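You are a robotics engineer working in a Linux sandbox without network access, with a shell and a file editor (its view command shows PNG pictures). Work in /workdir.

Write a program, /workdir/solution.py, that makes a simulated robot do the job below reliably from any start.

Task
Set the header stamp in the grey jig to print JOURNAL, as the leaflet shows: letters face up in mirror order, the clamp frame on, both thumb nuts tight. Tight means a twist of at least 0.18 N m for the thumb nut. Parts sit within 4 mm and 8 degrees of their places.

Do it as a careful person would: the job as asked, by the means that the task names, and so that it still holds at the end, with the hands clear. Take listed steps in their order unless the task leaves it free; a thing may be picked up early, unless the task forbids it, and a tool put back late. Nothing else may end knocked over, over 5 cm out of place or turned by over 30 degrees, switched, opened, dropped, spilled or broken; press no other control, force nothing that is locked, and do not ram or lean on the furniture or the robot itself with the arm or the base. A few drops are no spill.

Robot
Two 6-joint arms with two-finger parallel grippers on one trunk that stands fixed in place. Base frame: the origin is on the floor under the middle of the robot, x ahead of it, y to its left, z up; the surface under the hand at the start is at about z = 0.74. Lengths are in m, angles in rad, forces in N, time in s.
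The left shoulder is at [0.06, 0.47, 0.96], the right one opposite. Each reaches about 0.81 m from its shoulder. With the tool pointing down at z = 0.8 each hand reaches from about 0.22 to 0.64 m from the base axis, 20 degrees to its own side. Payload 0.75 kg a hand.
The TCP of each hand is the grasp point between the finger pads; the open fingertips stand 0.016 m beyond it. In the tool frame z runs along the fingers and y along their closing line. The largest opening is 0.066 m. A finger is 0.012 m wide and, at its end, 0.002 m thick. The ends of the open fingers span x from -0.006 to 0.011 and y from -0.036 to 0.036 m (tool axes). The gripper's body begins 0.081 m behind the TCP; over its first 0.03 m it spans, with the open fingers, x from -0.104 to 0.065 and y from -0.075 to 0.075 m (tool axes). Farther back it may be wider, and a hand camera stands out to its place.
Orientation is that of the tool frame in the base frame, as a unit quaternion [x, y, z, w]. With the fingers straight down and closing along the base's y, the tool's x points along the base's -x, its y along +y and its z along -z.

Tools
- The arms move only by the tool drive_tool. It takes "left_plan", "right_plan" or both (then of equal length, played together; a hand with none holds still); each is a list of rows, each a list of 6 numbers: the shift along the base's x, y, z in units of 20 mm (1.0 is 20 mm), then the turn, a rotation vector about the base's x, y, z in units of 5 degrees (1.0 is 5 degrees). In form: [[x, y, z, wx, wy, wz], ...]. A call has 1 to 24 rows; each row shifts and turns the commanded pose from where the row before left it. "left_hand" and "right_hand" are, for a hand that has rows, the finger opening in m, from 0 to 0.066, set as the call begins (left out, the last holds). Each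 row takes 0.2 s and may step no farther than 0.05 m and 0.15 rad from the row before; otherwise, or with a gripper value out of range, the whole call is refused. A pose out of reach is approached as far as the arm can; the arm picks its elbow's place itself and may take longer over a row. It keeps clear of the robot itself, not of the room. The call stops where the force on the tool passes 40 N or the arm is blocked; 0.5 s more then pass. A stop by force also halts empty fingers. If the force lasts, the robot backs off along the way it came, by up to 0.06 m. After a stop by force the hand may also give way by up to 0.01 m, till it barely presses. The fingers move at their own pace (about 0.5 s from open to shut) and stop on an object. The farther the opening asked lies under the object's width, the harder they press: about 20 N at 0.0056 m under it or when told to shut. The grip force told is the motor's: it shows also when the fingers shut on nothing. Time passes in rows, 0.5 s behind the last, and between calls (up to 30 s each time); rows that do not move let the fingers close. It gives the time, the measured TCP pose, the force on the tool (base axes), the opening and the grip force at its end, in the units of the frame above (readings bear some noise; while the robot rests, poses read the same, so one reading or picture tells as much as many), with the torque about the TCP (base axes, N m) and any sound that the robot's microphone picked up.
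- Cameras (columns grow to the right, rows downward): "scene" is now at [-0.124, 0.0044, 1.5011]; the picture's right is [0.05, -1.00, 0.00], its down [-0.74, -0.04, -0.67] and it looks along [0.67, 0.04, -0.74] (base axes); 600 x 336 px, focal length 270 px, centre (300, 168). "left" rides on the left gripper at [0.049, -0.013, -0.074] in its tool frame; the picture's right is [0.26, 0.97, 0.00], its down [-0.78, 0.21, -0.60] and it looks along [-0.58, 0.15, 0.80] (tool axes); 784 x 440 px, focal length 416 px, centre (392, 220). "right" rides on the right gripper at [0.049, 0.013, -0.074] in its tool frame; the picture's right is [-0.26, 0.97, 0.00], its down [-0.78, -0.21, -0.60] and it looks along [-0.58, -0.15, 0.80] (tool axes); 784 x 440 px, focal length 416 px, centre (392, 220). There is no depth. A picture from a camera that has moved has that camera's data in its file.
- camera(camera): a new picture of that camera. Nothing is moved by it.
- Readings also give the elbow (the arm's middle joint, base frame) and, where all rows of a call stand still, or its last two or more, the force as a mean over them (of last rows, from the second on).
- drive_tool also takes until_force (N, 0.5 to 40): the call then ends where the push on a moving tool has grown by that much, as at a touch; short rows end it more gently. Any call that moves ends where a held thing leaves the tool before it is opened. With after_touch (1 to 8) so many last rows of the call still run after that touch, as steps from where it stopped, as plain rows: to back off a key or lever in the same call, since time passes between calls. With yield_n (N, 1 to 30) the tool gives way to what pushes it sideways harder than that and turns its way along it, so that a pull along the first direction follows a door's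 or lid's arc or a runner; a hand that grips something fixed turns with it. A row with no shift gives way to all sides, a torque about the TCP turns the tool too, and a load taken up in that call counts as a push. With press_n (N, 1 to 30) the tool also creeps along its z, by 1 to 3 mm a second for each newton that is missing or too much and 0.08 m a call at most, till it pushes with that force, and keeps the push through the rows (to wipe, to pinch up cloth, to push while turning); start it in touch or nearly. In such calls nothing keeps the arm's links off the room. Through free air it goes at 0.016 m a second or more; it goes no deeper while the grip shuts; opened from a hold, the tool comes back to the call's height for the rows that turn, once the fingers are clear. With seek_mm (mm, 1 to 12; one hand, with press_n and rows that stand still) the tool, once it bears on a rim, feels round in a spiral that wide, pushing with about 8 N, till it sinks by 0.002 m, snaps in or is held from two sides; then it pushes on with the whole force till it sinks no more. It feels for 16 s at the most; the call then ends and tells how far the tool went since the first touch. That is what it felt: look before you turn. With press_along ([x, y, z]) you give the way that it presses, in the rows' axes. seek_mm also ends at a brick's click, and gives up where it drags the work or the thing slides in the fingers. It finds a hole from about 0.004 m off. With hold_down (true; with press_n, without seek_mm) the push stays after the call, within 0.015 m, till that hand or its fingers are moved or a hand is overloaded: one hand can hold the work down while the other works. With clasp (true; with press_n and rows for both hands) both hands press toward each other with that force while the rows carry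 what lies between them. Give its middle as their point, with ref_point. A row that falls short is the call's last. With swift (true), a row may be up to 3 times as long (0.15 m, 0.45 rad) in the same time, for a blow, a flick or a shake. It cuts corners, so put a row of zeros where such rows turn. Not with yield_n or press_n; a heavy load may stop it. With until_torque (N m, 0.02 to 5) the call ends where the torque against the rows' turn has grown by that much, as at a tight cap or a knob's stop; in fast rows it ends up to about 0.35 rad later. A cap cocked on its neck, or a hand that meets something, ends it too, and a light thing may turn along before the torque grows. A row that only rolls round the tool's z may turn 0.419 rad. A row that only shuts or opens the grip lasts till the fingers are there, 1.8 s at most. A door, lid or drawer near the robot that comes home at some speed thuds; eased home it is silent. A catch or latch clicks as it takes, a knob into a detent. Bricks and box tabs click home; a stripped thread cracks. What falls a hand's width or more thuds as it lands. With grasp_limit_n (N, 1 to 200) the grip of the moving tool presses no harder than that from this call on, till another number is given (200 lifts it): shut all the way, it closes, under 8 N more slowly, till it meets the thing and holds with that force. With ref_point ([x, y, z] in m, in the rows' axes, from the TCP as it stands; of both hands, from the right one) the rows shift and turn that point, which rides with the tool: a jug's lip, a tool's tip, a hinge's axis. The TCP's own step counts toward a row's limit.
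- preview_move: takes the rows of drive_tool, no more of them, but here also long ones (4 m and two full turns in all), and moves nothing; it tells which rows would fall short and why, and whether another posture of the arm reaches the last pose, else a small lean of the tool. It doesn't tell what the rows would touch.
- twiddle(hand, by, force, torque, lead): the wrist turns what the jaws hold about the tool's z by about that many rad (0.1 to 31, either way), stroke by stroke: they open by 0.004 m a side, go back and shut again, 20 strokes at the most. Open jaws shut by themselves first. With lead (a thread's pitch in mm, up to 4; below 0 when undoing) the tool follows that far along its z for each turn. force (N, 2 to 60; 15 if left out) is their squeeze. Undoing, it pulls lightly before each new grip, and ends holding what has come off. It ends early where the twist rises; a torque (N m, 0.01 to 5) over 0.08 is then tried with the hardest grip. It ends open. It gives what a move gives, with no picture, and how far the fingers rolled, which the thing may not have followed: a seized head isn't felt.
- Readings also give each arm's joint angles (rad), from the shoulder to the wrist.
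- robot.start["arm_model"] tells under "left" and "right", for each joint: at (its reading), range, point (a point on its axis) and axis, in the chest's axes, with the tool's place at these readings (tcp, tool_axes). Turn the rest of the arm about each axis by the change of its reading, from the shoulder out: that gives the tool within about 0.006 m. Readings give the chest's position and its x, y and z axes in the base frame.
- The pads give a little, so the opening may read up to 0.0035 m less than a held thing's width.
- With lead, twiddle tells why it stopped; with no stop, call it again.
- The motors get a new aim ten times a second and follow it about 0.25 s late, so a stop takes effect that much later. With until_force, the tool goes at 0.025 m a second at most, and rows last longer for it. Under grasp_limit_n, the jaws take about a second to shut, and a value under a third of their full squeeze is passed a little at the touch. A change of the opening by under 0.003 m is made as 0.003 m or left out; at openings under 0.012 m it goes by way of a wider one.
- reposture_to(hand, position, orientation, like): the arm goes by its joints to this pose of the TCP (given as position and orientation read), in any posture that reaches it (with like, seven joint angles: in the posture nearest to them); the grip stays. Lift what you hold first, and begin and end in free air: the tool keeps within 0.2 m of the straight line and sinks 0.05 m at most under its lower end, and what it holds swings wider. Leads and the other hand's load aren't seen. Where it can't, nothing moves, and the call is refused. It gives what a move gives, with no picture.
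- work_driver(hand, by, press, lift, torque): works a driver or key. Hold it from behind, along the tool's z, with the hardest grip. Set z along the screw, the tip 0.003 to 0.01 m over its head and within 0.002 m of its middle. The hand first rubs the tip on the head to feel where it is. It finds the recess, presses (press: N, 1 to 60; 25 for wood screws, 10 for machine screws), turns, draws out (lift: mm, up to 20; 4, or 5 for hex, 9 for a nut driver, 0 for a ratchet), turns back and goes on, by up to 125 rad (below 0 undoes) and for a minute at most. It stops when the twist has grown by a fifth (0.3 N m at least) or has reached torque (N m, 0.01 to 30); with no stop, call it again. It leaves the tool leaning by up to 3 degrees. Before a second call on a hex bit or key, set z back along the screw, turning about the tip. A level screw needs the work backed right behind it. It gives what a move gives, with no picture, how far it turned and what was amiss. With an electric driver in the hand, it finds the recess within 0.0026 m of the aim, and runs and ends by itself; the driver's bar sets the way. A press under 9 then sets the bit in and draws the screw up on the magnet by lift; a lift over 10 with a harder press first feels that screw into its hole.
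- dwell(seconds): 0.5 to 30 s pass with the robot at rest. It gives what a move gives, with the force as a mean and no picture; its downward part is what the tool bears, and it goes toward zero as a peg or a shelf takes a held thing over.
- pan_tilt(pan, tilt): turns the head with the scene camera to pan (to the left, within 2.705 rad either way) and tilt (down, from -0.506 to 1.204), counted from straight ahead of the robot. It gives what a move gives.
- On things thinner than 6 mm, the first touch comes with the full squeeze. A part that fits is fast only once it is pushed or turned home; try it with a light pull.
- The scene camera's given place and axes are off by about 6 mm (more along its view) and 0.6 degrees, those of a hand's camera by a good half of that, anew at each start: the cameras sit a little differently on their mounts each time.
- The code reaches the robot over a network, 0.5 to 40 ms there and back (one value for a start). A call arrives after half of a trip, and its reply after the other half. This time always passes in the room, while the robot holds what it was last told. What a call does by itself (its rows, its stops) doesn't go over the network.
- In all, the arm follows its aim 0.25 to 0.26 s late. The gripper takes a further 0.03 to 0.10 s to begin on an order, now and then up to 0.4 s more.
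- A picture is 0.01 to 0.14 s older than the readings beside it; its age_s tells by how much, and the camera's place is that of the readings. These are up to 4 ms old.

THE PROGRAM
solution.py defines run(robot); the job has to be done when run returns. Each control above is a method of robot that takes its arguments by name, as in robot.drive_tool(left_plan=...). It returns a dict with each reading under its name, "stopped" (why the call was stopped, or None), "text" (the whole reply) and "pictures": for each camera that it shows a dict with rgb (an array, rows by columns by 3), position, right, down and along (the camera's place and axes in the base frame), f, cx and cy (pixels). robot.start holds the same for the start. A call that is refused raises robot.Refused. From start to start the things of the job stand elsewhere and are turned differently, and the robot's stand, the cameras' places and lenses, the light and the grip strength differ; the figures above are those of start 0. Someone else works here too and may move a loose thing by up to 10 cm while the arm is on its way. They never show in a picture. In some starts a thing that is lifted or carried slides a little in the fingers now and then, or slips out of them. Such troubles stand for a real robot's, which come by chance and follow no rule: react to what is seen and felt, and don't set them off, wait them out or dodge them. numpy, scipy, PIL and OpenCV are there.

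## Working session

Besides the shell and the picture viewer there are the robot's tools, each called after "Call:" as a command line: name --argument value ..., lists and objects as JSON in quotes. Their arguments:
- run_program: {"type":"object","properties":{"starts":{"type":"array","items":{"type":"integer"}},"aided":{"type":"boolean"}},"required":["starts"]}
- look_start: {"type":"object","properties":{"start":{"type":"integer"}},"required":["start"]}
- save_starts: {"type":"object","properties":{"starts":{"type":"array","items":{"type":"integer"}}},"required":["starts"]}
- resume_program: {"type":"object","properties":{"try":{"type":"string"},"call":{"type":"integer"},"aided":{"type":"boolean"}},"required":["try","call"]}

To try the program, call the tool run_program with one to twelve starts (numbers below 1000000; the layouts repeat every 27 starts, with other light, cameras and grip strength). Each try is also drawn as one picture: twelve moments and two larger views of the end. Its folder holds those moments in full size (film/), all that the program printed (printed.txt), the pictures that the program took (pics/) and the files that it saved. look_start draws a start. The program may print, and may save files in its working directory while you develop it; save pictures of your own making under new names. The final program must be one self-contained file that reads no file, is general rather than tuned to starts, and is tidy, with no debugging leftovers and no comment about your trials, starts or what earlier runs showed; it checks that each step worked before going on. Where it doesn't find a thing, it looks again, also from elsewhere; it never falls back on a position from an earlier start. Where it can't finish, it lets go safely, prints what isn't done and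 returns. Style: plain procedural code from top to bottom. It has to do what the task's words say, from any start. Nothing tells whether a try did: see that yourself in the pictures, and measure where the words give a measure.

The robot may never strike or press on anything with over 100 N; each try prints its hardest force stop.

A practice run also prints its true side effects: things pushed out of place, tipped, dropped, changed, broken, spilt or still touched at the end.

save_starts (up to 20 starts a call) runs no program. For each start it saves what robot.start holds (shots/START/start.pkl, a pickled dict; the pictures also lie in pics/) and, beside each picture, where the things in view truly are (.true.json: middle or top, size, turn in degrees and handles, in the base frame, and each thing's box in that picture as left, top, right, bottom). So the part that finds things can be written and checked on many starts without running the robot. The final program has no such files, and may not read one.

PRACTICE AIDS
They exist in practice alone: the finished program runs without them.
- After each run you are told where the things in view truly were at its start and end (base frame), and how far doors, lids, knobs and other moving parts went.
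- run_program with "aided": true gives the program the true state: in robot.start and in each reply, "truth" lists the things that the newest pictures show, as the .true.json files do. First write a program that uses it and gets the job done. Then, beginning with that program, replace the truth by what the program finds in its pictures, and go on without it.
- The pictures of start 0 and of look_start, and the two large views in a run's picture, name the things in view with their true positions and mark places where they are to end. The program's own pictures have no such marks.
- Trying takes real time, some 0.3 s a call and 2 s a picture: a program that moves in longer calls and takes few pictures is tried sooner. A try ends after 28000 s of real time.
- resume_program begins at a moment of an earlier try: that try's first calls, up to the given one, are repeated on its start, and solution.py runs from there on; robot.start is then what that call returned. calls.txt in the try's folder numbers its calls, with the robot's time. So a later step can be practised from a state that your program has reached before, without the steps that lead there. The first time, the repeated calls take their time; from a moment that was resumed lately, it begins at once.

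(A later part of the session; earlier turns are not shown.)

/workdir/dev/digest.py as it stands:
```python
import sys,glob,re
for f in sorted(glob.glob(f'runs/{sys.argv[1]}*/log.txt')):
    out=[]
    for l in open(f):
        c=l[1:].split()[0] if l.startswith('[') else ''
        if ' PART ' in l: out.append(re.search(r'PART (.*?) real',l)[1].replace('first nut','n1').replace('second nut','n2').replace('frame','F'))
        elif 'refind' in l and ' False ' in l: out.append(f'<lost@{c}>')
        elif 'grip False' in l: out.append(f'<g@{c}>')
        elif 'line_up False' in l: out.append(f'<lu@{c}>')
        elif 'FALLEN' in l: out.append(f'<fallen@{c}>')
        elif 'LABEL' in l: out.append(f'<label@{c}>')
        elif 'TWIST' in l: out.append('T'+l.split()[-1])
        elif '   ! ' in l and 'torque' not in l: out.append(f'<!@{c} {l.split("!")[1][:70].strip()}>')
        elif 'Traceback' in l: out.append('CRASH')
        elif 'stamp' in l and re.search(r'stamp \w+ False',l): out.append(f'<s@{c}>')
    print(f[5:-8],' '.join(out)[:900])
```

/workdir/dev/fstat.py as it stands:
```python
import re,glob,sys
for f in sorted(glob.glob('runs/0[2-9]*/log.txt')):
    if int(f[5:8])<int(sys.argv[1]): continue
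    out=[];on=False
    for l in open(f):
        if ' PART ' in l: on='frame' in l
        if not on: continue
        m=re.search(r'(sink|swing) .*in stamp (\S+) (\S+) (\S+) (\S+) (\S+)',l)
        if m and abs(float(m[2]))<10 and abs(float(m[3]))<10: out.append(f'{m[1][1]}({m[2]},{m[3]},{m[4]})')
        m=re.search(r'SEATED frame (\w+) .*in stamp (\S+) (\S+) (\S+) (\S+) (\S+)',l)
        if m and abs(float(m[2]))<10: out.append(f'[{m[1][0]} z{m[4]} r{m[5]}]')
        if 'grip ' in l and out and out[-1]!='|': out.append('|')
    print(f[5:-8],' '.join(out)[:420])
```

Call:
run_program --starts '[137,144,149,155,151,156,157,154,138,140,142,146]' --aided true

```text
start 137: the program ran to its end; ended at 999 s after 556 calls; force stops 1, the hardest at 40 N; side effects: none; picture: runs/038_start137/film.png
truly, at the start (base frame, m): letter block middle [0.516, 0.21, 0.76], turned -71.0 degrees; letter block middle [0.516, -0.272, 0.76], turned -105.0 degrees; letter block middle [0.58, -0.288, 0.76], turned -105.0 degrees; letter block middle [0.504, -0.32, 0.76], turned -105.0 degrees; letter block middle [0.578, 0.232, 0.76], turned -71.0 degrees; letter block middle [0.499, 0.257, 0.76], turned -71.0 degrees; letter block middle [0.562, 0.279, 0.76], turned -71.0 degrees; clamp frame middle [0.615, -0.02, 0.758], turned -79.0 degrees; thumb nut middle [0.662, 0.248, 0.746], turned -87.0 degrees; thumb nut middle [0.435, -0.07, 0.746], turned -176.0 degrees; header stamp block middle [0.515, -0.03, 0.772], turned -90.0 degrees; teal type tray middle [0.539, 0.244, 0.745], turned -71.0 degrees; frame rest middle [0.615, -0.02, 0.747], turned -79.0 degrees; blue type tray middle [0.542, -0.304, 0.745], turned -105.0 degrees
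truly, at the end (base frame, m): letter block middle [0.515, -0.079, 0.786], turned -90.0 degrees; letter block middle [0.515, -0.064, 0.786], turned -90.0 degrees; letter block middle [0.515, -0.047, 0.786], turned -90.0 degrees; letter block middle [0.515, -0.031, 0.786], turned -90.0 degrees; letter block middle [0.515, -0.014, 0.786], turned -90.0 degrees; letter block middle [0.515, 0.003, 0.786], turned -90.0 degrees; letter block middle [0.515, 0.019, 0.786], turned -90.0 degrees; clamp frame middle [0.515, -0.03, 0.782], turned -90.0 degrees; thumb nut middle [0.515, -0.122, 0.792], turned -50.0 degrees; thumb nut middle [0.515, 0.062, 0.792], turned 165.0 degrees; fountain pen cap middle [0.478, -0.52, 0.777], turned -90.0 degrees; fountain pen cap middle [0.478, -0.565, 0.777], turned -90.0 degrees; nib section middle [0.535, -0.52, 0.784], turned 90.0 degrees; nib section middle [0.535, -0.565, 0.784], turned 90.0 degrees; fountain pen cap middle [0.478, -0.61, 0.777], turned -90.0 degrees; nib holder middle [0.505, -0.565, 0.767], turned -90.0 degrees
JOURNAL is set, the frame is on and both nuts are tight.

start 144: the program ran to its end; ended at 1041 s after 570 calls; force stops 0; side effects: none; picture: runs/038_start144/film.png
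truly, at the start (base frame, m): letter block middle [0.493, 0.182, 0.76], turned -80.0 degrees; letter block middle [0.466, -0.248, 0.76], turned -87.0 degrees; letter block middle [0.532, -0.245, 0.76], turned -87.0 degrees; letter block middle [0.469, -0.298, 0.76], turned -87.0 degrees; letter block middle [0.558, 0.193, 0.76], turned -80.0 degrees; letter block middle [0.484, 0.231, 0.76], turned -80.0 degrees; letter block middle [0.549, 0.243, 0.76], turned -80.0 degrees; clamp frame middle [0.61, -0.024, 0.758], turned -83.0 degrees; thumb nut middle [0.647, 0.207, 0.746], turned -46.0 degrees; thumb nut middle [0.697, -0.153, 0.746], turned -58.0 degrees; header stamp block middle [0.515, -0.03, 0.772], turned -90.0 degrees; blue type tray middle [0.501, -0.271, 0.745], turned -87.0 degrees; teal type tray middle [0.521, 0.212, 0.745], turned -80.0 degrees; frame rest middle [0.61, -0.024, 0.747], turned -83.0 degrees
truly, at the end (base frame, m): letter block middle [0.515, -0.048, 0.786], turned -90.0 degrees; letter block middle [0.515, -0.032, 0.786], turned -90.0 degrees; letter block middle [0.515, -0.015, 0.786], turned -90.0 degrees; letter block middle [0.515, 0.002, 0.786], turned -90.0 degrees; letter block middle [0.515, 0.018, 0.786], turned -90.0 degrees; clamp frame middle [0.516, -0.03, 0.782], turned -90.0 degrees; thumb nut middle [0.515, 0.062, 0.792], turned -69.0 degrees; fountain pen cap middle [0.478, -0.52, 0.777], turned -90.0 degrees; fountain pen cap middle [0.478, -0.565, 0.777], turned -90.0 degrees; nib section middle [0.535, -0.52, 0.784], turned 90.0 degrees; blue type tray middle [0.501, -0.271, 0.745], turned -87.0 degrees; nib section middle [0.535, -0.565, 0.784], turned 90.0 degrees; nib holder middle [0.505, -0.565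, 0.767], turned -90.0 degrees; teal type tray middle [0.521, 0.212, 0.745], turned -80.0 degrees
JOURNAL is set, the frame is on and both nuts are tight.

start 149: the program ran to its end; ended at 1731 s after 835 calls; force stops 0; side effects: none; picture: runs/038_start149/film.png
truly, at the start (base frame, m): letter block middle [0.425, 0.204, 0.76], turned -62.0 degrees; letter block middle [0.399, -0.208, 0.76], turned -59.0 degrees; letter block middle [0.456, -0.174, 0.76], turned -59.0 degrees; letter block middle [0.425, -0.251, 0.76], turned -59.0 degrees; letter block middle [0.483, 0.235, 0.76], turned -62.0 degrees; letter block middle [0.402, 0.248, 0.76], turned -62.0 degrees; letter block middle [0.46, 0.279, 0.76], turned -62.0 degrees; clamp frame middle [0.613, -0.006, 0.758], turned -88.0 degrees; thumb nut middle [0.588, 0.264, 0.746], turned -25.0 degrees; header stamp block middle [0.515, 0.02, 0.772], turned -90.0 degrees; blue type tray middle [0.441, -0.213, 0.745], turned -59.0 degrees; teal type tray middle [0.443, 0.241, 0.745], turned -62.0 degrees; frame rest middle [0.613, -0.006, 0.747], turned -88.0 degrees
truly, at the end (base frame, m): letter block middle [0.515, -0.031, 0.786], turned -90.0 degrees; letter block middle [0.515, -0.016, 0.786], turned -90.0 degrees; letter block middle [0.515, 0.002, 0.786], turned -90.0 degrees; letter block middle [0.515, 0.018, 0.786], turned -90.0 degrees; letter block middle [0.515, 0.035, 0.786], turned -90.0 degrees; letter block middle [0.515, 0.052, 0.786], turned -90.0 degrees; letter block middle [0.515, 0.068, 0.786], turned -90.0 degrees; clamp frame middle [0.515, 0.021, 0.782], turned -90.0 degrees; thumb nut middle [0.515, -0.072, 0.792], turned -17.0 degrees; thumb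 nut middle [0.515, 0.112, 0.792], turned -14.0 degrees; fountain pen cap middle [0.478, -0.47, 0.777], turned -90.0 degrees; fountain pen cap middle [0.478, -0.515, 0.777], turned -90.0 degrees; nib section middle [0.535, -0.47, 0.784], turned 90.0 degrees; fountain pen cap middle [0.478, -0.56, 0.777], turned -90.0 degrees; teal type tray middle [0.443, 0.241, 0.745], turned -62.0 degrees; nib section middle [0.535, -0.515, 0.784], turned 90.0 degrees
JOURNAL is set, the frame is on and both nuts are tight.

start 155: the program ran to its end; ended at 1227 s after 638 calls; force stops 0; side effects: none; picture: runs/038_start155/film.png
truly, at the start (base frame, m): letter block middle [0.51, 0.267, 0.76], turned -95.0 degrees; letter block middle [0.5, -0.172, 0.76], turned -90.0 degrees; letter block middle [0.566, -0.172, 0.76], turned -90.0 degrees; letter block middle [0.5, -0.222, 0.76], turned -90.0 degrees; letter block middle [0.576, 0.261, 0.76], turned -95.0 degrees; letter block middle [0.514, 0.317, 0.76], turned -95.0 degrees; letter block middle [0.58, 0.311, 0.76], turned -95.0 degrees; clamp frame middle [0.593, 0.027, 0.758], turned -90.0 degrees; thumb nut middle [0.39, 0.149, 0.746], turned 34.0 degrees; fountain pen cap middle [0.478, -0.56, 0.777], turned -90.0 degrees; fountain pen cap middle [0.478, -0.515, 0.777], turned -90.0 degrees; teal type tray middle [0.545, 0.289, 0.745], turned -95.0 degrees; fountain pen cap middle [0.478, -0.47, 0.777], turned -90.0 degrees; marble pen stand middle [0.525, -0.74, 0.764], turned -90.0 degrees; nib holder middle [0.505, -0.515, 0.767], turned -90.0 degrees; nib section middle [0.535, -0.47, 0.784], turned 90.0 degrees
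truly, at the end (base frame, m): letter block middle [0.514, -0.031, 0.786], turned -90.0 degrees; letter block middle [0.514, -0.016, 0.786], turned -90.0 degrees; letter block middle [0.514, 0.002, 0.786], turned -90.0 degrees; letter block middle [0.515, 0.018, 0.786], turned -91.0 degrees; letter block middle [0.514, 0.034, 0.786], turned -90.0 degrees; letter block middle [0.514, 0.052, 0.786], turned -90.0 degrees; letter block middle [0.515, 0.068, 0.786], turned -90.0 degrees; clamp frame middle [0.514, 0.019, 0.782], turned -90.0 degrees; thumb nut middle [0.515, -0.072, 0.792], turned -162.0 degrees; thumb nut middle [0.515, 0.112, 0.792], turned -134.0 degrees; fountain pen cap middle [0.478, -0.47, 0.777], turned -90.0 degrees; fountain pen cap middle [0.478, -0.515, 0.777], turned -90.0 degrees; nib section middle [0.535, -0.47, 0.784], turned 90.0 degrees; fountain pen cap middle [0.478, -0.56, 0.777], turned -90.0 degrees; nib section middle [0.535, -0.515, 0.784], turned 90.0 degrees; nib holder middle [0.505, -0.515, 0.767], turned -90.0 degrees
JOURNAL is set, the frame is on and both nuts are tight.

start 151: the program ran to its end; ended at 1050 s after 591 calls; force stops 0; side effects: none; picture: runs/038_start151/film.png
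truly, at the start (base frame, m): letter block middle [0.352, 0.121, 0.76], turned -61.0 degrees; letter block middle [0.428, -0.305, 0.76], turned -113.0 degrees; letter block middle [0.489, -0.331, 0.76], turned -113.0 degrees; letter block middle [0.409, -0.351, 0.76], turned -113.0 degrees; letter block middle [0.409, 0.153, 0.76], turned -61.0 degrees; letter block middle [0.327, 0.165, 0.76], turned -61.0 degrees; letter block middle [0.385, 0.197, 0.76], turned -61.0 degrees; clamp frame middle [0.543, -0.061, 0.758], turned -91.0 degrees; thumb nut middle [0.559, 0.115, 0.746], turned -129.0 degrees; thumb nut middle [0.609, -0.14, 0.746], turned -110.0 degrees; teal type tray middle [0.368, 0.159, 0.745], turned -61.0 degrees; header stamp block middle [0.465, -0.08, 0.772], turned -90.0 degrees; frame rest middle [0.543, -0.061, 0.747], turned -91.0 degrees; blue type tray middle [0.449, -0.341, 0.745], turned -113.0 degrees
truly, at the end (base frame, m): letter block middle [0.465, -0.066, 0.786], turned -90.0 degrees; letter block middle [0.465, -0.048, 0.786], turned -90.0 degrees; letter block middle [0.465, -0.032, 0.786], turned -90.0 degrees; clamp frame middle [0.466, -0.08, 0.782], turned -90.0 degrees; thumb nut middle [0.465, -0.172, 0.792], turned -3.0 degrees; thumb nut middle [0.465, 0.012, 0.792], turned -95.0 degrees; blue type tray middle [0.449, -0.341, 0.745], turned -113.0 degrees; fountain pen cap middle [0.428, -0.57, 0.777], turned -90.0 degrees; nib section middle [0.485, -0.57, 0.784], turned 90.0 degrees; fountain pen cap middle [0.428, -0.615, 0.777], turned -90.0 degrees; teal type tray middle [0.368, 0.159, 0.745], turned -61.0 degrees; nib holder middle [0.455, -0.615, 0.767], turned -90.0 degrees; fountain pen cap middle [0.428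, -0.66, 0.777], turned -90.0 degrees; nib section middle [0.485, -0.66, 0.784], turned 90.0 degrees; header stamp block middle [0.465, -0.08, 0.772], turned -90.0 degrees
JOURNAL is set, the frame is on and both nuts are tight.

start 156: the program ran to its end; ended at 803 s after 451 calls; force stops 0; side effects: none; picture: runs/038_start156/film.png
truly, at the start (base frame, m): letter block middle [0.329, 0.108, 0.76], turned -86.0 degrees; letter block middle [0.464, -0.329, 0.76], turned -73.0 degrees; letter block middle [0.527, -0.31, 0.76], turned -73.0 degrees; letter block middle [0.478, -0.377, 0.76], turned -73.0 degrees; letter block middle [0.395, 0.112, 0.76], turned -86.0 degrees; letter block middle [0.326, 0.158, 0.76], turned -86.0 degrees; letter block middle [0.391, 0.162, 0.76], turned -86.0 degrees; clamp frame middle [0.558, -0.064, 0.758], turned -81.0 degrees; thumb nut middle [0.555, 0.301, 0.746], turned 11.0 degrees; thumb nut middle [0.652, -0.278, 0.746], turned -59.0 degrees; header stamp block middle [0.465, -0.08, 0.772], turned -90.0 degrees; frame rest middle [0.558, -0.064, 0.747], turned -81.0 degrees; blue type tray middle [0.502, -0.343, 0.745], turned -73.0 degrees; teal type tray middle [0.36, 0.135, 0.745], turned -86.0 degrees; header stamp leaflet middle [0.756, 0.018, 0.873], turned -98.0 degrees
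truly, at the end (base frame, m): letter block middle [0.465, -0.032, 0.786], turned -90.0 degrees; clamp frame middle [0.465, -0.08, 0.782], turned -90.0 degrees; thumb nut middle [0.465, 0.012, 0.792], turned 75.0 degrees; nib section middle [0.485, -0.57, 0.784], turned 90.0 degrees; blue type tray middle [0.502, -0.343, 0.745], turned -73.0 degrees; fountain pen cap middle [0.428, -0.615, 0.777], turned -90.0 degrees; nib holder middle [0.455, -0.615, 0.767], turned -90.0 degrees; fountain pen cap middle [0.428, -0.66, 0.777], turned -90.0 degrees; teal type tray middle [0.36, 0.135, 0.745], turned -86.0 degrees; nib section middle [0.485, -0.66, 0.784], turned 90.0 degrees; header stamp block middle [0.465, -0.08, 0.772], turned -90.0 degrees
JOURNAL is set, the frame is on and both nuts are tight.

start 157: the program ran to its end; ended at 850 s after 471 calls; force stops 0; side effects: none; picture: runs/038_start157/film.png
truly, at the start (base frame, m): letter block middle [0.368, 0.156, 0.76], turned -83.0 degrees; letter block middle [0.498, -0.326, 0.76], turned -74.0 degrees; letter block middle [0.561, -0.308, 0.76], turned -74.0 degrees; letter block middle [0.511, -0.374, 0.76], turned -74.0 degrees; letter block middle [0.433, 0.165, 0.76], turned -83.0 degrees; letter block middle [0.361, 0.206, 0.76], turned -83.0 degrees; letter block middle [0.427, 0.214, 0.76], turned -83.0 degrees; clamp frame middle [0.586, -0.11, 0.758], turned -117.0 degrees; thumb nut middle [0.549, 0.124, 0.746], turned 10.0 degrees; thumb nut middle [0.359, -0.227, 0.746], turned -11.0 degrees; teal type tray middle [0.397, 0.185, 0.745], turned -83.0 degrees; header stamp block middle [0.465, -0.08, 0.772], turned -90.0 degrees; frame rest middle [0.586, -0.11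, 0.747], turned -117.0 degrees; blue type tray middle [0.536, -0.341, 0.745], turned -74.0 degrees
truly, at the end (base frame, m): letter block middle [0.465, -0.116, 0.786], turned -90.0 degrees; letter block middle [0.465, -0.098, 0.786], turned -90.0 degrees; letter block middle [0.465, -0.065, 0.786], turned -90.0 degrees; letter block middle [0.465, -0.048, 0.786], turned -90.0 degrees; letter block middle [0.465, -0.032, 0.786], turned -90.0 degrees; clamp frame middle [0.466, -0.08, 0.782], turned -90.0 degrees; thumb nut middle [0.465, 0.012, 0.792], turned -129.0 degrees; thumb nut middle [0.465, -0.172, 0.792], turned 118.0 degrees; fountain pen cap middle [0.428, -0.57, 0.777], turned -90.0 degrees; nib section middle [0.485, -0.57, 0.784], turned 90.0 degrees; fountain pen cap middle [0.428, -0.615, 0.777], turned -90.0 degrees; blue type tray middle [0.536, -0.341, 0.745], turned -74.0 degrees; teal type tray middle [0.397, 0.185, 0.745], turned -83.0 degrees; nib holder middle [0.455, -0.615, 0.767], turned -90.0 degrees; fountain pen cap middle [0.428, -0.66, 0.777], turned -90.0 degrees; nib section middle [0.485, -0.66, 0.784], turned 90.0 degrees
JOURNAL is set, the frame is on and both nuts are tight.

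start 154: the program ran to its end; ended at 1042 s after 560 calls; force stops 0; side effects: none; picture: runs/038_start154/film.png
truly, at the start (base frame, m): letter block middle [0.463, 0.263, 0.76], turned -73.0 degrees; letter block middle [0.325, -0.178, 0.76], turned -95.0 degrees; letter block middle [0.391, -0.183, 0.76], turned -95.0 degrees; letter block middle [0.321, -0.228, 0.76], turned -95.0 degrees; letter block middle [0.526, 0.282, 0.76], turned -73.0 degrees; letter block middle [0.448, 0.311, 0.76], turned -73.0 degrees; letter block middle [0.511, 0.33, 0.76], turned -73.0 degrees; clamp frame middle [0.563, 0.034, 0.758], turned -85.0 degrees; thumb nut middle [0.672, 0.271, 0.746], turned -56.0 degrees; thumb nut middle [0.641, 0.054, 0.746], turned -146.0 degrees; header stamp block middle [0.465, 0.02, 0.772], turned -90.0 degrees; blue type tray middle [0.356, -0.206, 0.745], turned -95.0 degrees; frame rest middle [0.563, 0.034, 0.747], turned -85.0 degrees; teal type tray middle [0.487, 0.297, 0.745], turned -73.0 degrees
truly, at the end (base frame, m): letter block middle [0.464, -0.015, 0.786], turned -90.0 degrees; letter block middle [0.465, 0.003, 0.786], turned -90.0 degrees; letter block middle [0.464, 0.019, 0.786], turned -90.0 degrees; letter block middle [0.464, 0.035, 0.786], turned -90.0 degrees; letter block middle [0.464, 0.053, 0.786], turned -90.0 degrees; letter block middle [0.464, 0.069, 0.786], turned -90.0 degrees; clamp frame middle [0.465, 0.02, 0.782], turned -90.0 degrees; thumb nut middle [0.465, -0.072, 0.792], turned -124.0 degrees; thumb nut middle [0.465, 0.112, 0.792], turned -45.0 degrees; fountain pen cap middle [0.428, -0.47, 0.777], turned -90.0 degrees; fountain pen cap middle [0.428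, -0.515, 0.777], turned -90.0 degrees; nib section middle [0.485, -0.47, 0.784], turned 90.0 degrees; nib section middle [0.485, -0.515, 0.784], turned 90.0 degrees; fountain pen cap middle [0.428, -0.56, 0.777], turned -90.0 degrees; nib holder middle [0.455, -0.515, 0.767], turned -90.0 degrees; nib section middle [0.485, -0.56, 0.784], turned 90.0 degrees
JOURNAL is set, the frame is on and both nuts are tight.

start 138: the program ran to its end; ended at 887 s after 475 calls; force stops 0; side effects: none; picture: runs/038_start138/film.png
truly, at the start (base frame, m): letter block middle [0.314, 0.302, 0.76], turned -105.0 degrees; letter block middle [0.488, -0.124, 0.76], turned -85.0 degrees; letter block middle [0.554, -0.118, 0.76], turned -85.0 degrees; letter block middle [0.492, -0.174, 0.76], turned -85.0 degrees; letter block middle [0.377, 0.285, 0.76], turned -105.0 degrees; letter block middle [0.326, 0.35, 0.76], turned -105.0 degrees; letter block middle [0.39, 0.334, 0.76], turned -105.0 degrees; clamp frame middle [0.555, 0.076, 0.758], turned -94.0 degrees; thumb nut middle [0.629, 0.072, 0.746], turned -112.0 degrees; thumb nut middle [0.366, 0.014, 0.746], turned 40.0 degrees; header stamp block middle [0.465, 0.07, 0.772], turned -90.0 degrees; teal type tray middle [0.352, 0.318, 0.745], turned -105.0 degrees; blue type tray middle [0.523, -0.146, 0.745], turned -85.0 degrees; frame rest middle [0.555, 0.076, 0.747], turned -94.0 degrees
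truly, at the end (base frame, m): letter block middle [0.464, 0.034, 0.786], turned -90.0 degrees; letter block middle [0.464, 0.051, 0.786], turned -90.0 degrees; letter block middle [0.464, 0.068, 0.786], turned -90.0 degrees; letter block middle [0.464, 0.084, 0.786], turned -90.0 degrees; letter block middle [0.464, 0.102, 0.786], turned -90.0 degrees; letter block middle [0.464, 0.117, 0.786], turned -90.0 degrees; clamp frame middle [0.464, 0.069, 0.782], turned -90.0 degrees; thumb nut middle [0.465, -0.022, 0.792], turned -110.0 degrees; thumb nut middle [0.465, 0.162, 0.792], turned -175.0 degrees; fountain pen cap middle [0.428, -0.42, 0.777], turned -90.0 degrees; fountain pen cap middle [0.428, -0.465, 0.777], turned -90.0 degrees; teal type tray middle [0.352, 0.318, 0.745], turned -105.0 degrees; nib section middle [0.485, -0.42, 0.784], turned 90.0 degrees; fountain pen cap middle [0.428, -0.51, 0.777], turned -90.0 degrees; nib section middle [0.485, -0.465, 0.784], turned 90.0 degrees; nib holder middle [0.455, -0.465, 0.767], turned -90.0 degrees
JOURNAL is set, the frame is on and both nuts are tight.

start 140: the program ran to its end; ended at 1049 s after 581 calls; force stops 0; side effects: none; picture: runs/038_start140/film.png
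truly, at the start (base frame, m): letter block middle [0.349, 0.314, 0.76], turned -70.0 degrees; letter block middle [0.458, -0.13, 0.76], turned -94.0 degrees; letter block middle [0.524, -0.136, 0.76], turned -94.0 degrees; letter block middle [0.454, -0.18, 0.76], turned -94.0 degrees; letter block middle [0.411, 0.337, 0.76], turned -70.0 degrees; letter block middle [0.332, 0.361, 0.76], turned -70.0 degrees; letter block middle [0.394, 0.384, 0.76], turned -70.0 degrees; clamp frame middle [0.555, 0.113, 0.758], turned -91.0 degrees; thumb nut middle [0.374, 0.092, 0.746], turned 177.0 degrees; marble pen stand middle [0.475, -0.64, 0.764], turned -90.0 degrees; fountain pen cap middle [0.428, -0.46, 0.777], turned -90.0 degrees; fountain pen cap middle [0.428, -0.415, 0.777], turned -90.0 degrees; nib section middle [0.485, -0.415, 0.784], turned 90.0 degrees; nib holder middle [0.455, -0.415, 0.767], turned -90.0 degrees; fountain pen cap middle [0.428, -0.37, 0.777], turned -90.0 degrees; teal type tray middle [0.372, 0.349, 0.745], turned -70.0 degrees
truly, at the end (base frame, m): letter block middle [0.464, 0.069, 0.786], turned -90.0 degrees; letter block middle [0.464, 0.085, 0.786], turned -90.0 degrees; letter block middle [0.464, 0.102, 0.786], turned -90.0 degrees; letter block middle [0.464, 0.118, 0.786], turned -90.0 degrees; letter block middle [0.464, 0.152, 0.786], turned -90.0 degrees; letter block middle [0.464, 0.168, 0.786], turned -90.0 degrees; clamp frame middle [0.464, 0.119, 0.782], turned -90.0 degrees; thumb nut middle [0.465, 0.028, 0.792], turned 42.0 degrees; thumb nut middle [0.465, 0.212, 0.792], turned 28.0 degrees; fountain pen cap middle [0.428, -0.415, 0.777], turned -90.0 degrees; fountain pen cap middle [0.428, -0.37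, 0.777], turned -90.0 degrees; teal type tray middle [0.372, 0.349, 0.745], turned -70.0 degrees; fountain pen cap middle [0.428, -0.46, 0.777], turned -90.0 degrees; nib section middle [0.485, -0.415, 0.784], turned 90.0 degrees; nib section middle [0.485, -0.37, 0.784], turned 90.0 degrees; nib section middle [0.485, -0.46, 0.784], turned 90.0 degrees
JOURNAL is set, the frame is on and both nuts are tight.

start 142: the program ran to its end; ended at 830 s after 469 calls; force stops 0; side effects: none; picture: runs/038_start142/film.png
truly, at the start (base frame, m): letter block middle [0.338, 0.256, 0.76], turned -104.0 degrees; letter block middle [0.369, -0.183, 0.76], turned -91.0 degrees; letter block middle [0.435, -0.184, 0.76], turned -91.0 degrees; letter block middle [0.368, -0.233, 0.76], turned -91.0 degrees; letter block middle [0.402, 0.24, 0.76], turned -104.0 degrees; letter block middle [0.351, 0.305, 0.76], turned -104.0 degrees; letter block middle [0.415, 0.288, 0.76], turned -104.0 degrees; clamp frame middle [0.565, -0.005, 0.758], turned -90.0 degrees; thumb nut middle [0.61, 0.214, 0.746], turned -172.0 degrees; thumb nut middle [0.549, -0.287, 0.746], turned -35.0 degrees; teal type tray middle [0.376, 0.272, 0.745], turned -104.0 degrees; header stamp block middle [0.465, 0.02, 0.772], turned -90.0 degrees; blue type tray middle [0.402, -0.208, 0.745], turned -91.0 degrees; frame rest middle [0.565, -0.005, 0.747], turned -90.0 degrees
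truly, at the end (base frame, m): letter block middle [0.465, -0.031, 0.786], turned -90.0 degrees; letter block middle [0.465, -0.016, 0.786], turned -90.0 degrees; letter block middle [0.465, 0.002, 0.786], turned -90.0 degrees; letter block middle [0.465, 0.018, 0.786], turned -90.0 degrees; letter block middle [0.465, 0.035, 0.786], turned -90.0 degrees; letter block middle [0.465, 0.052, 0.786], turned -90.0 degrees; letter block middle [0.465, 0.068, 0.786], turned -90.0 degrees; clamp frame middle [0.465, 0.02, 0.782], turned -90.0 degrees; thumb nut middle [0.465, -0.072, 0.792], turned 74.0 degrees; thumb nut middle [0.465, 0.112, 0.792], turned 104.0 degrees; fountain pen cap middle [0.428, -0.47, 0.777], turned -90.0 degrees; fountain pen cap middle [0.428, -0.515, 0.777], turned -90.0 degrees; nib section middle [0.485, -0.47, 0.784], turned 90.0 degrees; teal type tray middle [0.376, 0.272, 0.745], turned -104.0 degrees; nib section middle [0.485, -0.515, 0.784], turned 90.0 degrees; fountain pen cap middle [0.428, -0.56, 0.777], turned -90.0 degrees
JOURNAL is set, the frame is on and both nuts are tight.

start 146: the program ran to its end; ended at 900 s after 511 calls; force stops 0; side effects: none; picture: runs/038_start146/film.png
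truly, at the start (base frame, m): letter block middle [0.345, 0.34, 0.76], turned -116.0 degrees; letter block middle [0.385, -0.136, 0.76], turned -76.0 degrees; letter block middle [0.449, -0.12, 0.76], turned -76.0 degrees; letter block middle [0.398, -0.185, 0.76], turned -76.0 degrees; letter block middle [0.404, 0.311, 0.76], turned -116.0 degrees; letter block middle [0.367, 0.385, 0.76], turned -116.0 degrees; letter block middle [0.426, 0.356, 0.76], turned -116.0 degrees; clamp frame middle [0.556, 0.113, 0.758], turned -101.0 degrees; thumb nut middle [0.552, 0.395, 0.746], turned 89.0 degrees; thumb nut middle [0.616, -0.05, 0.746], turned -77.0 degrees; teal type tray middle [0.386, 0.348, 0.745], turned -116.0 degrees; header stamp block middle [0.465, 0.12, 0.772], turned -90.0 degrees; blue type tray middle [0.424, -0.152, 0.745], turned -76.0 degrees; frame rest middle [0.556, 0.113, 0.747], turned -101.0 degrees
truly, at the end (base frame, m): letter block middle [0.465, 0.069, 0.786], turned -90.0 degrees; letter block middle [0.465, 0.085, 0.786], turned -90.0 degrees; letter block middle [0.464, 0.102, 0.786], turned -90.0 degrees; letter block middle [0.465, 0.118, 0.786], turned -90.0 degrees; letter block middle [0.464, 0.135, 0.786], turned -91.0 degrees; letter block middle [0.464, 0.152, 0.786], turned -90.0 degrees; letter block middle [0.464, 0.168, 0.786], turned -90.0 degrees; clamp frame middle [0.464, 0.121, 0.782], turned -90.0 degrees; thumb nut middle [0.465, 0.028, 0.792], turned 153.0 degrees; thumb nut middle [0.465, 0.212, 0.792], turned 72.0 degrees; fountain pen cap middle [0.428, -0.415, 0.777], turned -90.0 degrees; fountain pen cap middle [0.428, -0.37, 0.777], turned -90.0 degrees; fountain pen cap middle [0.428, -0.46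, 0.777], turned -90.0 degrees; teal type tray middle [0.386, 0.348, 0.745], turned -116.0 degrees; nib section middle [0.485, -0.415, 0.784], turned 90.0 degrees; nib section middle [0.485, -0.37, 0.784], turned 90.0 degrees
JOURNAL is set, the frame is on and both nuts are tight.
```

```bash
cd /workdir && python3 dev/digest.py 038; python3 dev/fstat.py 38 | tail -30; grep -h "TWIST" runs/038_*/log.txt | awk '{print $4}' | tr '\n' ' '
```

```text
038_start137 J J O <lu@104> U R N A L F <!@228 drive_tool stopped in row 1 (right hand): the force on the tool passe> <lost@234> F n1 n1 <s@289> n1 T0.37 n2 n2 T0.37
038_start138 J O O U U R R N A L F n1 n1 T0.29 n2 n2 T0.26
038_start140 J O O U U R R N A A A A L F F n1 n1 T0.29 n2 n2 n2 T0.38
038_start142 J O U U R N A L F F n1 n1 T0.36 n2 n2 n2 T0.38
038_start144 J J O U R N A L <lost@200> F F F F n1 n1 n1 T0.29 n2 n2 T0.40
038_start146 J O O U U R R N A L F n1 n1 T0.29 n2 n2 n2 T0.25
038_start149 J J <lu@82> O O U U R R N A L F F n1 n1 <!@317 drive_tool stopped in row 7 (right hand): the held thing left the too> <fallen@331> n1 <fallen@382> n1 <lost@384> <fallen@481> n1 <fallen@503> n1 n1 n1 <!@602 drive_tool stopped in row 1 (right hand): the held thing left the too> T0.30 n2 <!@666 drive_tool stopped in row 10 (left hand): the held thing left the too> <fallen@672> n2 n2 n2 <fallen@704> n2 <!@710 drive_tool stopped in row 7 (left hand): the held thing left the tool> n2 n2 T0.35
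038_start151 J J O U R N N <lost@155> N A A L F n1 n1 n1 T0.23 n2 <lu@421> n2 <lu@459> <lu@467> T0.28
038_start154 J O U R R N A L F F F n1 n1 T0.24 n2 <!@401 drive_tool stopped in row 7 (left hand): the held thing left the tool> <fallen@407> n2 <fallen@426> n2 n2 n2 T0.45
038_start155 J O U U R R N A L F F F <lu@294> F F n1 n1 n1 T0.27 n2 n2 n2 T0.28
038_start156 J O U R N N A L F n1 n1 T0.34 n2 n2 T0.41
038_start157 <fallen@52> J J O U R N N A L F n1 n1 T0.29 n2 n2 n2 T0.27
038_start137 i(1.9,1.7,59.0) | i(1.0,-0.1,53.7) i(0.6,-0.7,45.9) i(1.2,-0.0,40.5) [T z37.9 r0.6]
038_start138 i(0.4,-1.2,50.2) i(-0.3,-0.6,47.0) i(-0.1,-0.9,37.4) [T z36.1 r0.4]
038_start140 i(1.2,-2.3,56.3) | i(0.6,-2.9,56.0) | i(0.3,-2.4,56.2) | i(1.7,-2.8,56.4) | i(0.8,-3.9,57.3) | i(-0.2,-0.0,50.2) i(-0.6,0.5,45.2) i(-0.2,-0.2,37.7) [T z38.6 r-0.7]
038_start142 i(0.5,-0.2,50.8) i(0.6,0.5,45.6) i(0.8,-0.4,38.3) [T z39.2 r-0.3]
038_start144 i(0.4,-0.3,50.3) i(0.3,-0.0,45.7) i(1.7,1.2,41.2) [F z40.7 r0.0] [F z40.8 r-1.2] i(2.0,0.7,40.9) | i(0.9,-0.6,50.4) i(1.1,-0.5,46.5) i(1.1,0.4,39.8) [T z38.6 r1.1]
038_start146 i(0.3,-0.7,51.0) i(-0.2,0.1,46.6) i(-1.0,0.3,38.2) [T z36.5 r0.4]
038_start149 i(0.5,-0.2,50.2) i(0.1,0.2,45.7) i(0.3,-0.1,38.1) [T z36.7 r0.2]
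038_start151 i(0.1,-0.4,52.4) i(0.1,-0.1,47.1) i(1.3,0.6,40.5) [T z39.4 r1.6]
038_start154 i(-1.7,0.8,48.2) i(-1.2,-0.2,45.5) i(0.4,-1.2,42.4) w(1.1,-1.3,42.4) w(1.2,-1.5,42.1) | i(1.2,-1.1,56.2) | i(-1.5,-0.6,50.0) i(-1.7,-0.6,46.5) i(-1.1,-1.0,42.5) w(0.0,-0.9,42.5) w(1.2,-1.4,42.1) | i(2.1,-2.3,56.9) | i(1.4,-3.1,56.8) | i(0.1,0.1,50.1) i(0.1,-0.1,46.0) i(0.5,-0.5,39.9) [T z39.4 r-0.7]
038_start155 i(1.3,-1.1,56.2) | i(1.2,-1.0,56.5) | i(-0.1,-2.3,56.1) | i(1.5,-1.1,56.7) | i(0.9,-2.7,56.5) | i(-0.1,-2.8,56.9) | i(0.5,-0.4,50.1) i(-0.3,-0.3,46.4) i(0.3,-0.5,41.0) [F z40.3 r-0.7] [F z41.0 r-0.7] i(-0.0,-1.5,41.5) | i(0.5,-2.1,57.0) | i(1.6,-3.4,56.9) | i(2.0,-3.0,57.3) | i(0.6,0.9,50.9) i(-1.1,1.5,43.7) i(-0.1,0.5,37.5) [T z36.2 r0.5]
038_start156 i(-0.5,-0.7,50.1) i(-0.6,-0.7,44.8) i(0.2,0.2,38.8) [T z39.1 r0.2]
038_start157 i(0.3,-0.8,50.2) i(-0.5,-1.9,43.7) i(1.0,-0.4,37.8) [T z36.2 r0.2]
0.37 0.37 0.29 0.26 0.29 0.38 0.36 0.38 0.29 0.40 0.29 0.25 0.30 0.35 0.23 0.28 0.24 0.45 0.27 0.28 0.34 0.41 0.29 0.27 
```

```bash
cd /workdir && awk '/PART frame/{f=1} /PART first nut/{f=0} f' runs/038_start140/log.txt | cut -c1-210 | head -150
```

```text
[270 510s] PART frame real 893s cpu 121s
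[270 510s]  plan frame left cost 2.3 final True w 40.0 tool in part [ 0.  11.7 18.2] z [-0.   -0.16 -0.99] x [-0.  -1.   0.2] to 457.6 126.5 778.0 0.0 0.0 0.6 lean 0
[271 518s]     travel left True [548. 143. 831.] miss -0.2 -0.3 -0.3 0.2 0.1 0.2 gap 65.9
[272 518s]   stamp left True score 0.90 alike 0.00 n 121 seen-model -0.1 -0.4 0.1 -0.4 -0.1 -0.4 rest -0.2 -0.4 0.1 -0.4 -0.1 -0.4
[272 518s]   refind frame True score 0.86 alike 0.82 n 195 moved 0.3 -1.7 -0.6 -0.7 -0.3 -0.6 | truth-est [ 7.9 -7.8  0.8] yaw -0.5 tilt 0
[272 518s]  SEATED frame False 89.5 -5.8 -24.8 -0.6 0.3 -1.1 in stamp 89.4 -6.7 13.2 -0.6 0.3 -1.1
[273 521s]       miss 0.2 0.9 -0.3 0.1 0.4 -0.1 elbow 0.64
[273 521s]    line_up True 0.1 1.0 -0.3 0.1 0.4 -0.1 z 17.2
[274 522s]    sink -0.5 0.8 -2.4 -0.0 0.2 0.0 in stamp 88.9 -5.9 10.8 -0.6 0.5 -1.1
[275 524s]    fingers 0 -> 39.4 force 31.9
[276 526s]     travel left True [547. 133. 837.] miss -0.6 -0.4 -1.1 -0.0 -0.1 0.1 gap 39.4
[277 526s]   grip True score 0.87 alike 0.00 n 195 moved 0.6 0.5 -0.1 0.0 0.2 0.2 gap 39.4 | truth-est [ 7.4 -8.9  0.6] yaw 0.1 tilt 0
[277 526s]  plan left left cost 1.3 final True w 40.0 tool in part [-0.6 12.  15.7] z [ 0.   -0.16 -0.99] x [ 0.  -1.   0.2] to 457.6 126.5 778.0 0.0 0.0 0.6 lean 0
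[278 532s]     travel left True [457. 139. 839.] miss 0.4 0.4 0.1 -0.1 0.2 -0.2 gap 39.4
[279 532s]   grip True score 0.83 alike 0.00 n 197 moved -0.1 0.6 -1.2 0.4 0.1 -0.0 gap 39.4 | truth-est [ 8.1 -8.5  1.1] yaw -0.4 tilt 0
[280 538s]       miss -0.2 1.2 -0.4 -0.0 -0.0 0.3 elbow 1.21
[281 540s]       miss -0.1 -0.8 0.6 -0.0 -0.2 -0.2 elbow 1.21
[282 541s]       miss -0.7 -1.1 -0.6 0.1 -0.2 -0.2 elbow 1.21
[283 543s]       miss 0.1 0.2 0.5 0.0 0.1 0.1 elbow 1.20
[283 543s]    line_up True 0.1 0.2 0.5 0.0 0.1 0.1 z 67.0
[284 544s]    sink 1.2 -1.5 6.3 -0.3 -0.0 -0.2 in stamp 1.2 -2.3 56.3 -0.3 -0.0 -0.2
[284 544s]  plan left left cost 1.1 final True w 40.0 tool in part [-0.5 11.6 16.8] z [ 0.   -0.16 -0.99] x [ 0.  -1.   0.2] to 457.6 126.5 778.0 0.0 0.0 0.6 lean 0
[285 547s]     travel left True [457. 138. 840.] miss 0.3 0.2 0.4 -0.1 -0.2 0.2 gap 39.4
[286 547s]   grip True score 0.82 alike 0.00 n 197 moved 0.0 -0.0 0.1 0.1 -0.0 0.0 gap 39.4 | truth-est [ 7.  -8.6  1.5] yaw -0.9 tilt 1
[287 552s]       miss 0.3 1.1 0.1 -0.1 0.2 -0.3 elbow 1.20
[288 554s]       miss -0.1 -0.8 0.3 0.2 0.1 -0.1 elbow 1.20
[288 554s]    line_up True -0.1 -0.7 0.3 0.2 0.1 -0.1 z 67.0
[289 555s]    sink 0.6 -2.1 6.0 -0.3 -0.1 -0.2 in stamp 0.6 -2.9 56.0 -0.3 -0.1 -0.2
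[289 555s]  plan left left cost 1.1 final True w 40.0 tool in part [-0.5 11.6 16.7] z [ 0.   -0.16 -0.99] x [ 0.  -1.   0.2] to 457.6 126.5 778.0 0.0 0.0 0.6 lean 0
[290 558s]     travel left True [457. 138. 840.] miss 0.1 0.1 0.7 0.0 -0.2 0.2 gap 39.4
[291 558s]   grip True score 0.79 alike 0.00 n 197 moved -0.0 0.1 -0.2 0.1 0.0 -0.0 gap 39.4 | truth-est [ 7.2 -8.7  1.5] yaw -0.8 tilt 0
[292 564s]       miss 0.6 0.7 -0.2 0.2 0.3 0.0 elbow 1.20
[293 566s]       miss -1.5 -0.5 -1.0 0.2 0.2 -0.5 elbow 1.21
[294 567s]       miss 0.5 -0.6 0.5 -0.1 -0.3 0.1 elbow 1.21
[294 567s]    line_up True 0.6 -0.7 0.6 -0.1 -0.3 0.1 z 67.0
[295 569s]    sink 1.3 -1.6 6.2 -0.6 -0.5 -0.1 in stamp 0.3 -2.4 56.2 -0.6 -0.5 -0.1
[295 569s]  plan left left cost 1.1 final True w 40.0 tool in part [-0.5 11.5 16.8] z [ 0.   -0.16 -0.99] x [ 0.  -1.   0.2] to 457.6 126.5 778.0 0.0 0.0 0.6 lean 0
[296 572s]     travel left True [457. 138. 840.] miss -1.3 1.1 -0.2 -0.0 0.2 0.0 gap 39.4
[297 572s]   grip True score 0.86 alike 0.00 n 197 moved 0.0 -0.2 0.3 0.2 0.1 0.1 gap 39.4 | truth-est [ 7.7 -8.4  0.9] yaw -0.8 tilt 0
[298 577s]       miss 0.6 0.6 -0.5 0.0 0.3 -0.1 elbow 1.20
[299 579s]       miss 0.2 -1.0 0.9 0.1 -0.5 0.3 elbow 1.21
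[300 580s]       miss 0.4 -0.3 -0.0 -0.2 -0.0 -0.0 elbow 1.20
[300 580s]    line_up True 0.4 -0.3 0.0 -0.2 -0.0 -0.0 z 67.0
[301 582s]    sink 0.7 -2.0 6.4 -0.4 -0.1 -0.2 in stamp 1.7 -2.8 56.4 -0.4 -0.1 -0.2
[301 582s]  plan left left cost 1.2 final True w 40.0 tool in part [-0.5 11.8 16.5] z [ 0.   -0.17 -0.99] x [-0.  -1.   0.2] to 457.6 126.5 778.0 0.0 0.0 0.6 lean 0
[302 585s]     travel left True [457. 138. 840.] miss -0.8 0.9 -1.7 0.1 0.2 -0.0 gap 39.4
[303 585s]   grip True score 0.83 alike 0.00 n 195 moved 0.0 -0.5 1.0 -0.2 -0.0 0.0 gap 39.4 | truth-est [ 7.2 -7.9 -0.3] yaw -0.6 tilt 0
[304 590s]       miss 1.7 -0.7 1.4 -0.3 -0.2 0.2 elbow 1.20
[305 592s]       miss -0.3 -0.6 0.0 -0.1 -0.0 -0.0 elbow 1.21
[305 592s]    line_up True -0.3 -0.6 0.0 -0.1 -0.0 -0.0 z 67.0
[306 593s]    sink 0.8 -2.1 7.3 -0.6 -0.4 -0.3 in stamp 0.8 -3.9 57.3 -0.6 -0.4 -0.3
[306 593s]  plan left left cost 7.4 final False w 40.0 tool in part [-0.5 12.2 15.6] z [ 0.   -0.17 -0.99] x [-0.  -1.   0.2] to 320.0 25.0 739.8 -0.0 -0.0 -150.0 lean 0
[308 602s]     travel left True [327.  15. 780.] miss -0.5 -0.7 0.2 0.1 0.0 -0.1 gap 39.4
[309 602s]   grip True score 0.89 alike 0.00 n 194 moved -0.1 0.1 0.3 0.1 0.2 0.0 gap 39.4 | truth-est [ 7.6 -4.3 -0.3] yaw -0.9 tilt 1
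[310 607s]       miss 0.1 0.8 -0.4 0.2 0.1 0.1 elbow 0.80
[310 607s]    line_up True 0.0 0.8 -0.3 0.2 0.1 0.1 z 4.8
[311 608s]    sink -0.8 1.4 2.6 0.3 0.2 0.0 in stamp -139.5 -98.6 -0.1 -0.1 0.5 -150.6
[312 609s]    fingers 55.0 -> 55.4 force 0.6
[313 612s]     travel left True [327.  15. 780.] miss 0.3 -0.4 1.6 0.0 0.1 0.1 gap 55.4
[314 613s]    fingers 66.0 -> 65.9 force 0.0
[315 613s]   refind frame True score 0.89 alike 0.87 n 207 moved 0.5 0.7 0.8 -0.2 -0.2 0.4 | truth-est [ 7.3 -4.1 -0.7] yaw -0.4 tilt 0
[315 613s]  SEATED frame False -137.9 -99.4 -37.3 0.1 0.1 -150.2 in stamp -139.0 -97.9 0.7 0.1 0.1 -150.2
[316 618s]     travel left True [423. 117. 872.] miss 0.7 -0.4 0.3 -0.3 -0.2 -0.2 gap 65.9
[317 618s]   stamp left True score 0.78 alike 0.00 n 334 seen-model -0.1 -0.5 0.1 0.3 0.6 0.2 rest -0.1 -0.4 0.1 0.2 0.6 0.2
[317 618s]   refind J True score 0.84 alike 0.83 n 79 moved 1.1 -0.4 0.4 0.1 -0.0 0.3 | truth-est [ 7.  -6.1 -1. ] yaw 0.6 tilt 0
[317 618s]   refind O True score 0.90 alike 0.91 n 118 moved 0.7 -0.3 0.2 0.1 -0.1 0.0 | truth-est [ 7.  -6.2 -0.5] yaw -0.5 tilt 0
[317 618s]   refind U True score 0.83 alike 0.86 n 109 moved 1.3 -0.3 -0.0 0.0 0.0 0.1 | truth-est [ 7.2 -6.5 -0.3] yaw -0.7 tilt 0
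[317 618s]   refind R True score 0.81 alike 0.86 n 108 moved 0.8 -0.1 -0.0 0.3 0.1 -0.8 | truth-est [ 7.2 -6.5  0.1] yaw -0.2 tilt 0
[317 618s]   refind N True score 0.85 alike 0.84 n 140 moved 1.2 -0.3 0.0 0.3 0.2 -0.4 | truth-est [ 7.5 -6.4 -0.2] yaw -0.5 tilt 0
[317 618s]   refind A True score 0.86 alike 0.88 n 111 moved 0.9 -0.6 -0.0 -0.0 0.2 -0.0 | truth-est [ 7.4 -6.7  0.4] yaw -0.7 tilt 0
[317 618s]   refind L True score 0.55 alike 0.52 n 68 moved -0.5 -1.0 -0.4 0.0 0.1 0.1 | truth-est [ 9.3 -8.   0.7] yaw -1.0 tilt 0
[317 618s] ROW True
[317 618s] PART frame real 1080s cpu 159s
[317 618s]  plan frame left cost 0.8 final True w 40.0 tool in part [-0.  -0.  17.5] z [ 0.  0. -1.] x [-0. -1. -0.] to 457.7 126.5 778.0 0.0 0.0 0.6 lean 0
[318 623s]     travel left True [320.  27. 830.] miss -0.3 1.0 -0.6 0.3 0.2 0.2 gap 65.9
[319 623s]   refind frame True score 0.94 alike 0.89 n 210 moved 0.3 0.5 1.2 0.1 -0.0 0.2 | truth-est [ 7.  -4.6 -1.8] yaw -0.6 tilt 0
[319 623s]  SEATED frame False -137.8 -98.9 -36.2 0.1 0.3 -150.1 in stamp -138.8 -97.4 1.8 0.1 0.3 -150.1
[320 626s]       miss 0.2 -0.8 0.1 -0.1 0.1 -0.0 elbow 1.13
[320 626s]    line_up True 0.1 -0.8 0.1 -0.1 0.1 -0.0 z 5.8
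[321 627s]    sink -0.1 -0.5 0.2 -0.1 0.1 -0.1 in stamp -138.9 -97.9 2.0 -0.0 0.2 -150.2
[322 628s]    fingers 0 -> 39.4 force 32.4
[323 630s]     travel left True [320.  27. 838.] miss -0.0 0.8 -1.4 -0.0 -0.1 -0.2 gap 39.4
[324 630s]   grip True score 0.91 alike 0.00 n 210 moved 0.0 -1.0 -1.7 -0.4 -0.3 -0.2 gap 39.4 | truth-est [ 7.2 -4.2 -0.1] yaw -0.2 tilt 0
[324 630s]  plan left left cost 0.1 final True w 40.0 tool in part [-0.5 -0.2 19. ] z [-0.   -0.01 -1.  ] x [ 0. -1.  0.] to 457.7 126.5 778.0 0.0 0.0 0.6 lean 0
[325 640s]     travel left True [457. 126. 842.] miss 0.1 -0.5 -0.6 0.1 0.1 -0.1 gap 39.4
[326 640s]   stamp left True score 0.81 alike 0.00 n 130 seen-model 0.1 -0.0 -0.9 -0.3 0.2 -0.0 rest 0.0 0.1 -0.9 -0.2 0.1 -0.0
[326 640s]   grip True score 0.86 alike 0.00 n 210 moved -0.1 0.1 -0.2 0.1 0.0 -0.0 gap 39.4 | truth-est [ 7.2 -7.  -0.3] yaw -0.5 tilt 1
[327 646s]       miss 0.3 -0.1 0.2 0.1 0.2 0.1 elbow 1.03
[327 646s]    line_up True 0.2 -0.1 0.2 0.1 0.2 0.1 z 67.0
[328 648s]    sink -0.2 -0.5 0.2 0.1 0.2 -0.0 in stamp -0.2 -0.0 50.2 0.1 0.2 -0.0
[329 648s]    sink -0.6 0.5 -0.8 0.2 0.4 0.1 in stamp -0.6 0.5 45.2 0.2 0.4 0.1
[330 649s]    sink -0.2 -0.2 1.7 -0.2 -0.2 -0.1 in stamp -0.2 -0.2 37.7 -0.2 -0.1 -0.1
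[331 650s]    fingers 55.0 -> 55.4 force 0.1
[332 653s]     travel left True [457. 126. 842.] miss 0.8 -0.2 0.8 -0.4 -0.2 0.1 gap 55.4
[333 654s]    fingers 66.0 -> 65.9 force 0.1
[334 654s]   refind frame True score 0.85 alike 0.87 n 133 moved 0.4 -1.2 0.9 -0.5 0.2 0.2 | truth-est [ 6.9 -6.1 -0.6] yaw -0.7 tilt 0
[334 654s]  SEATED frame True 0.2 -1.4 0.6 -0.7 0.1 0.1 in stamp 0.1 -1.4 38.6 -0.7 0.1 0.1
[334 654s]  SEATED first nut False -92.9 64.3 -52.2 -0.0 0.1 -0.6 in stamp -92.3 -26.9 -0.2 -0.0 0.1 -0.6
```

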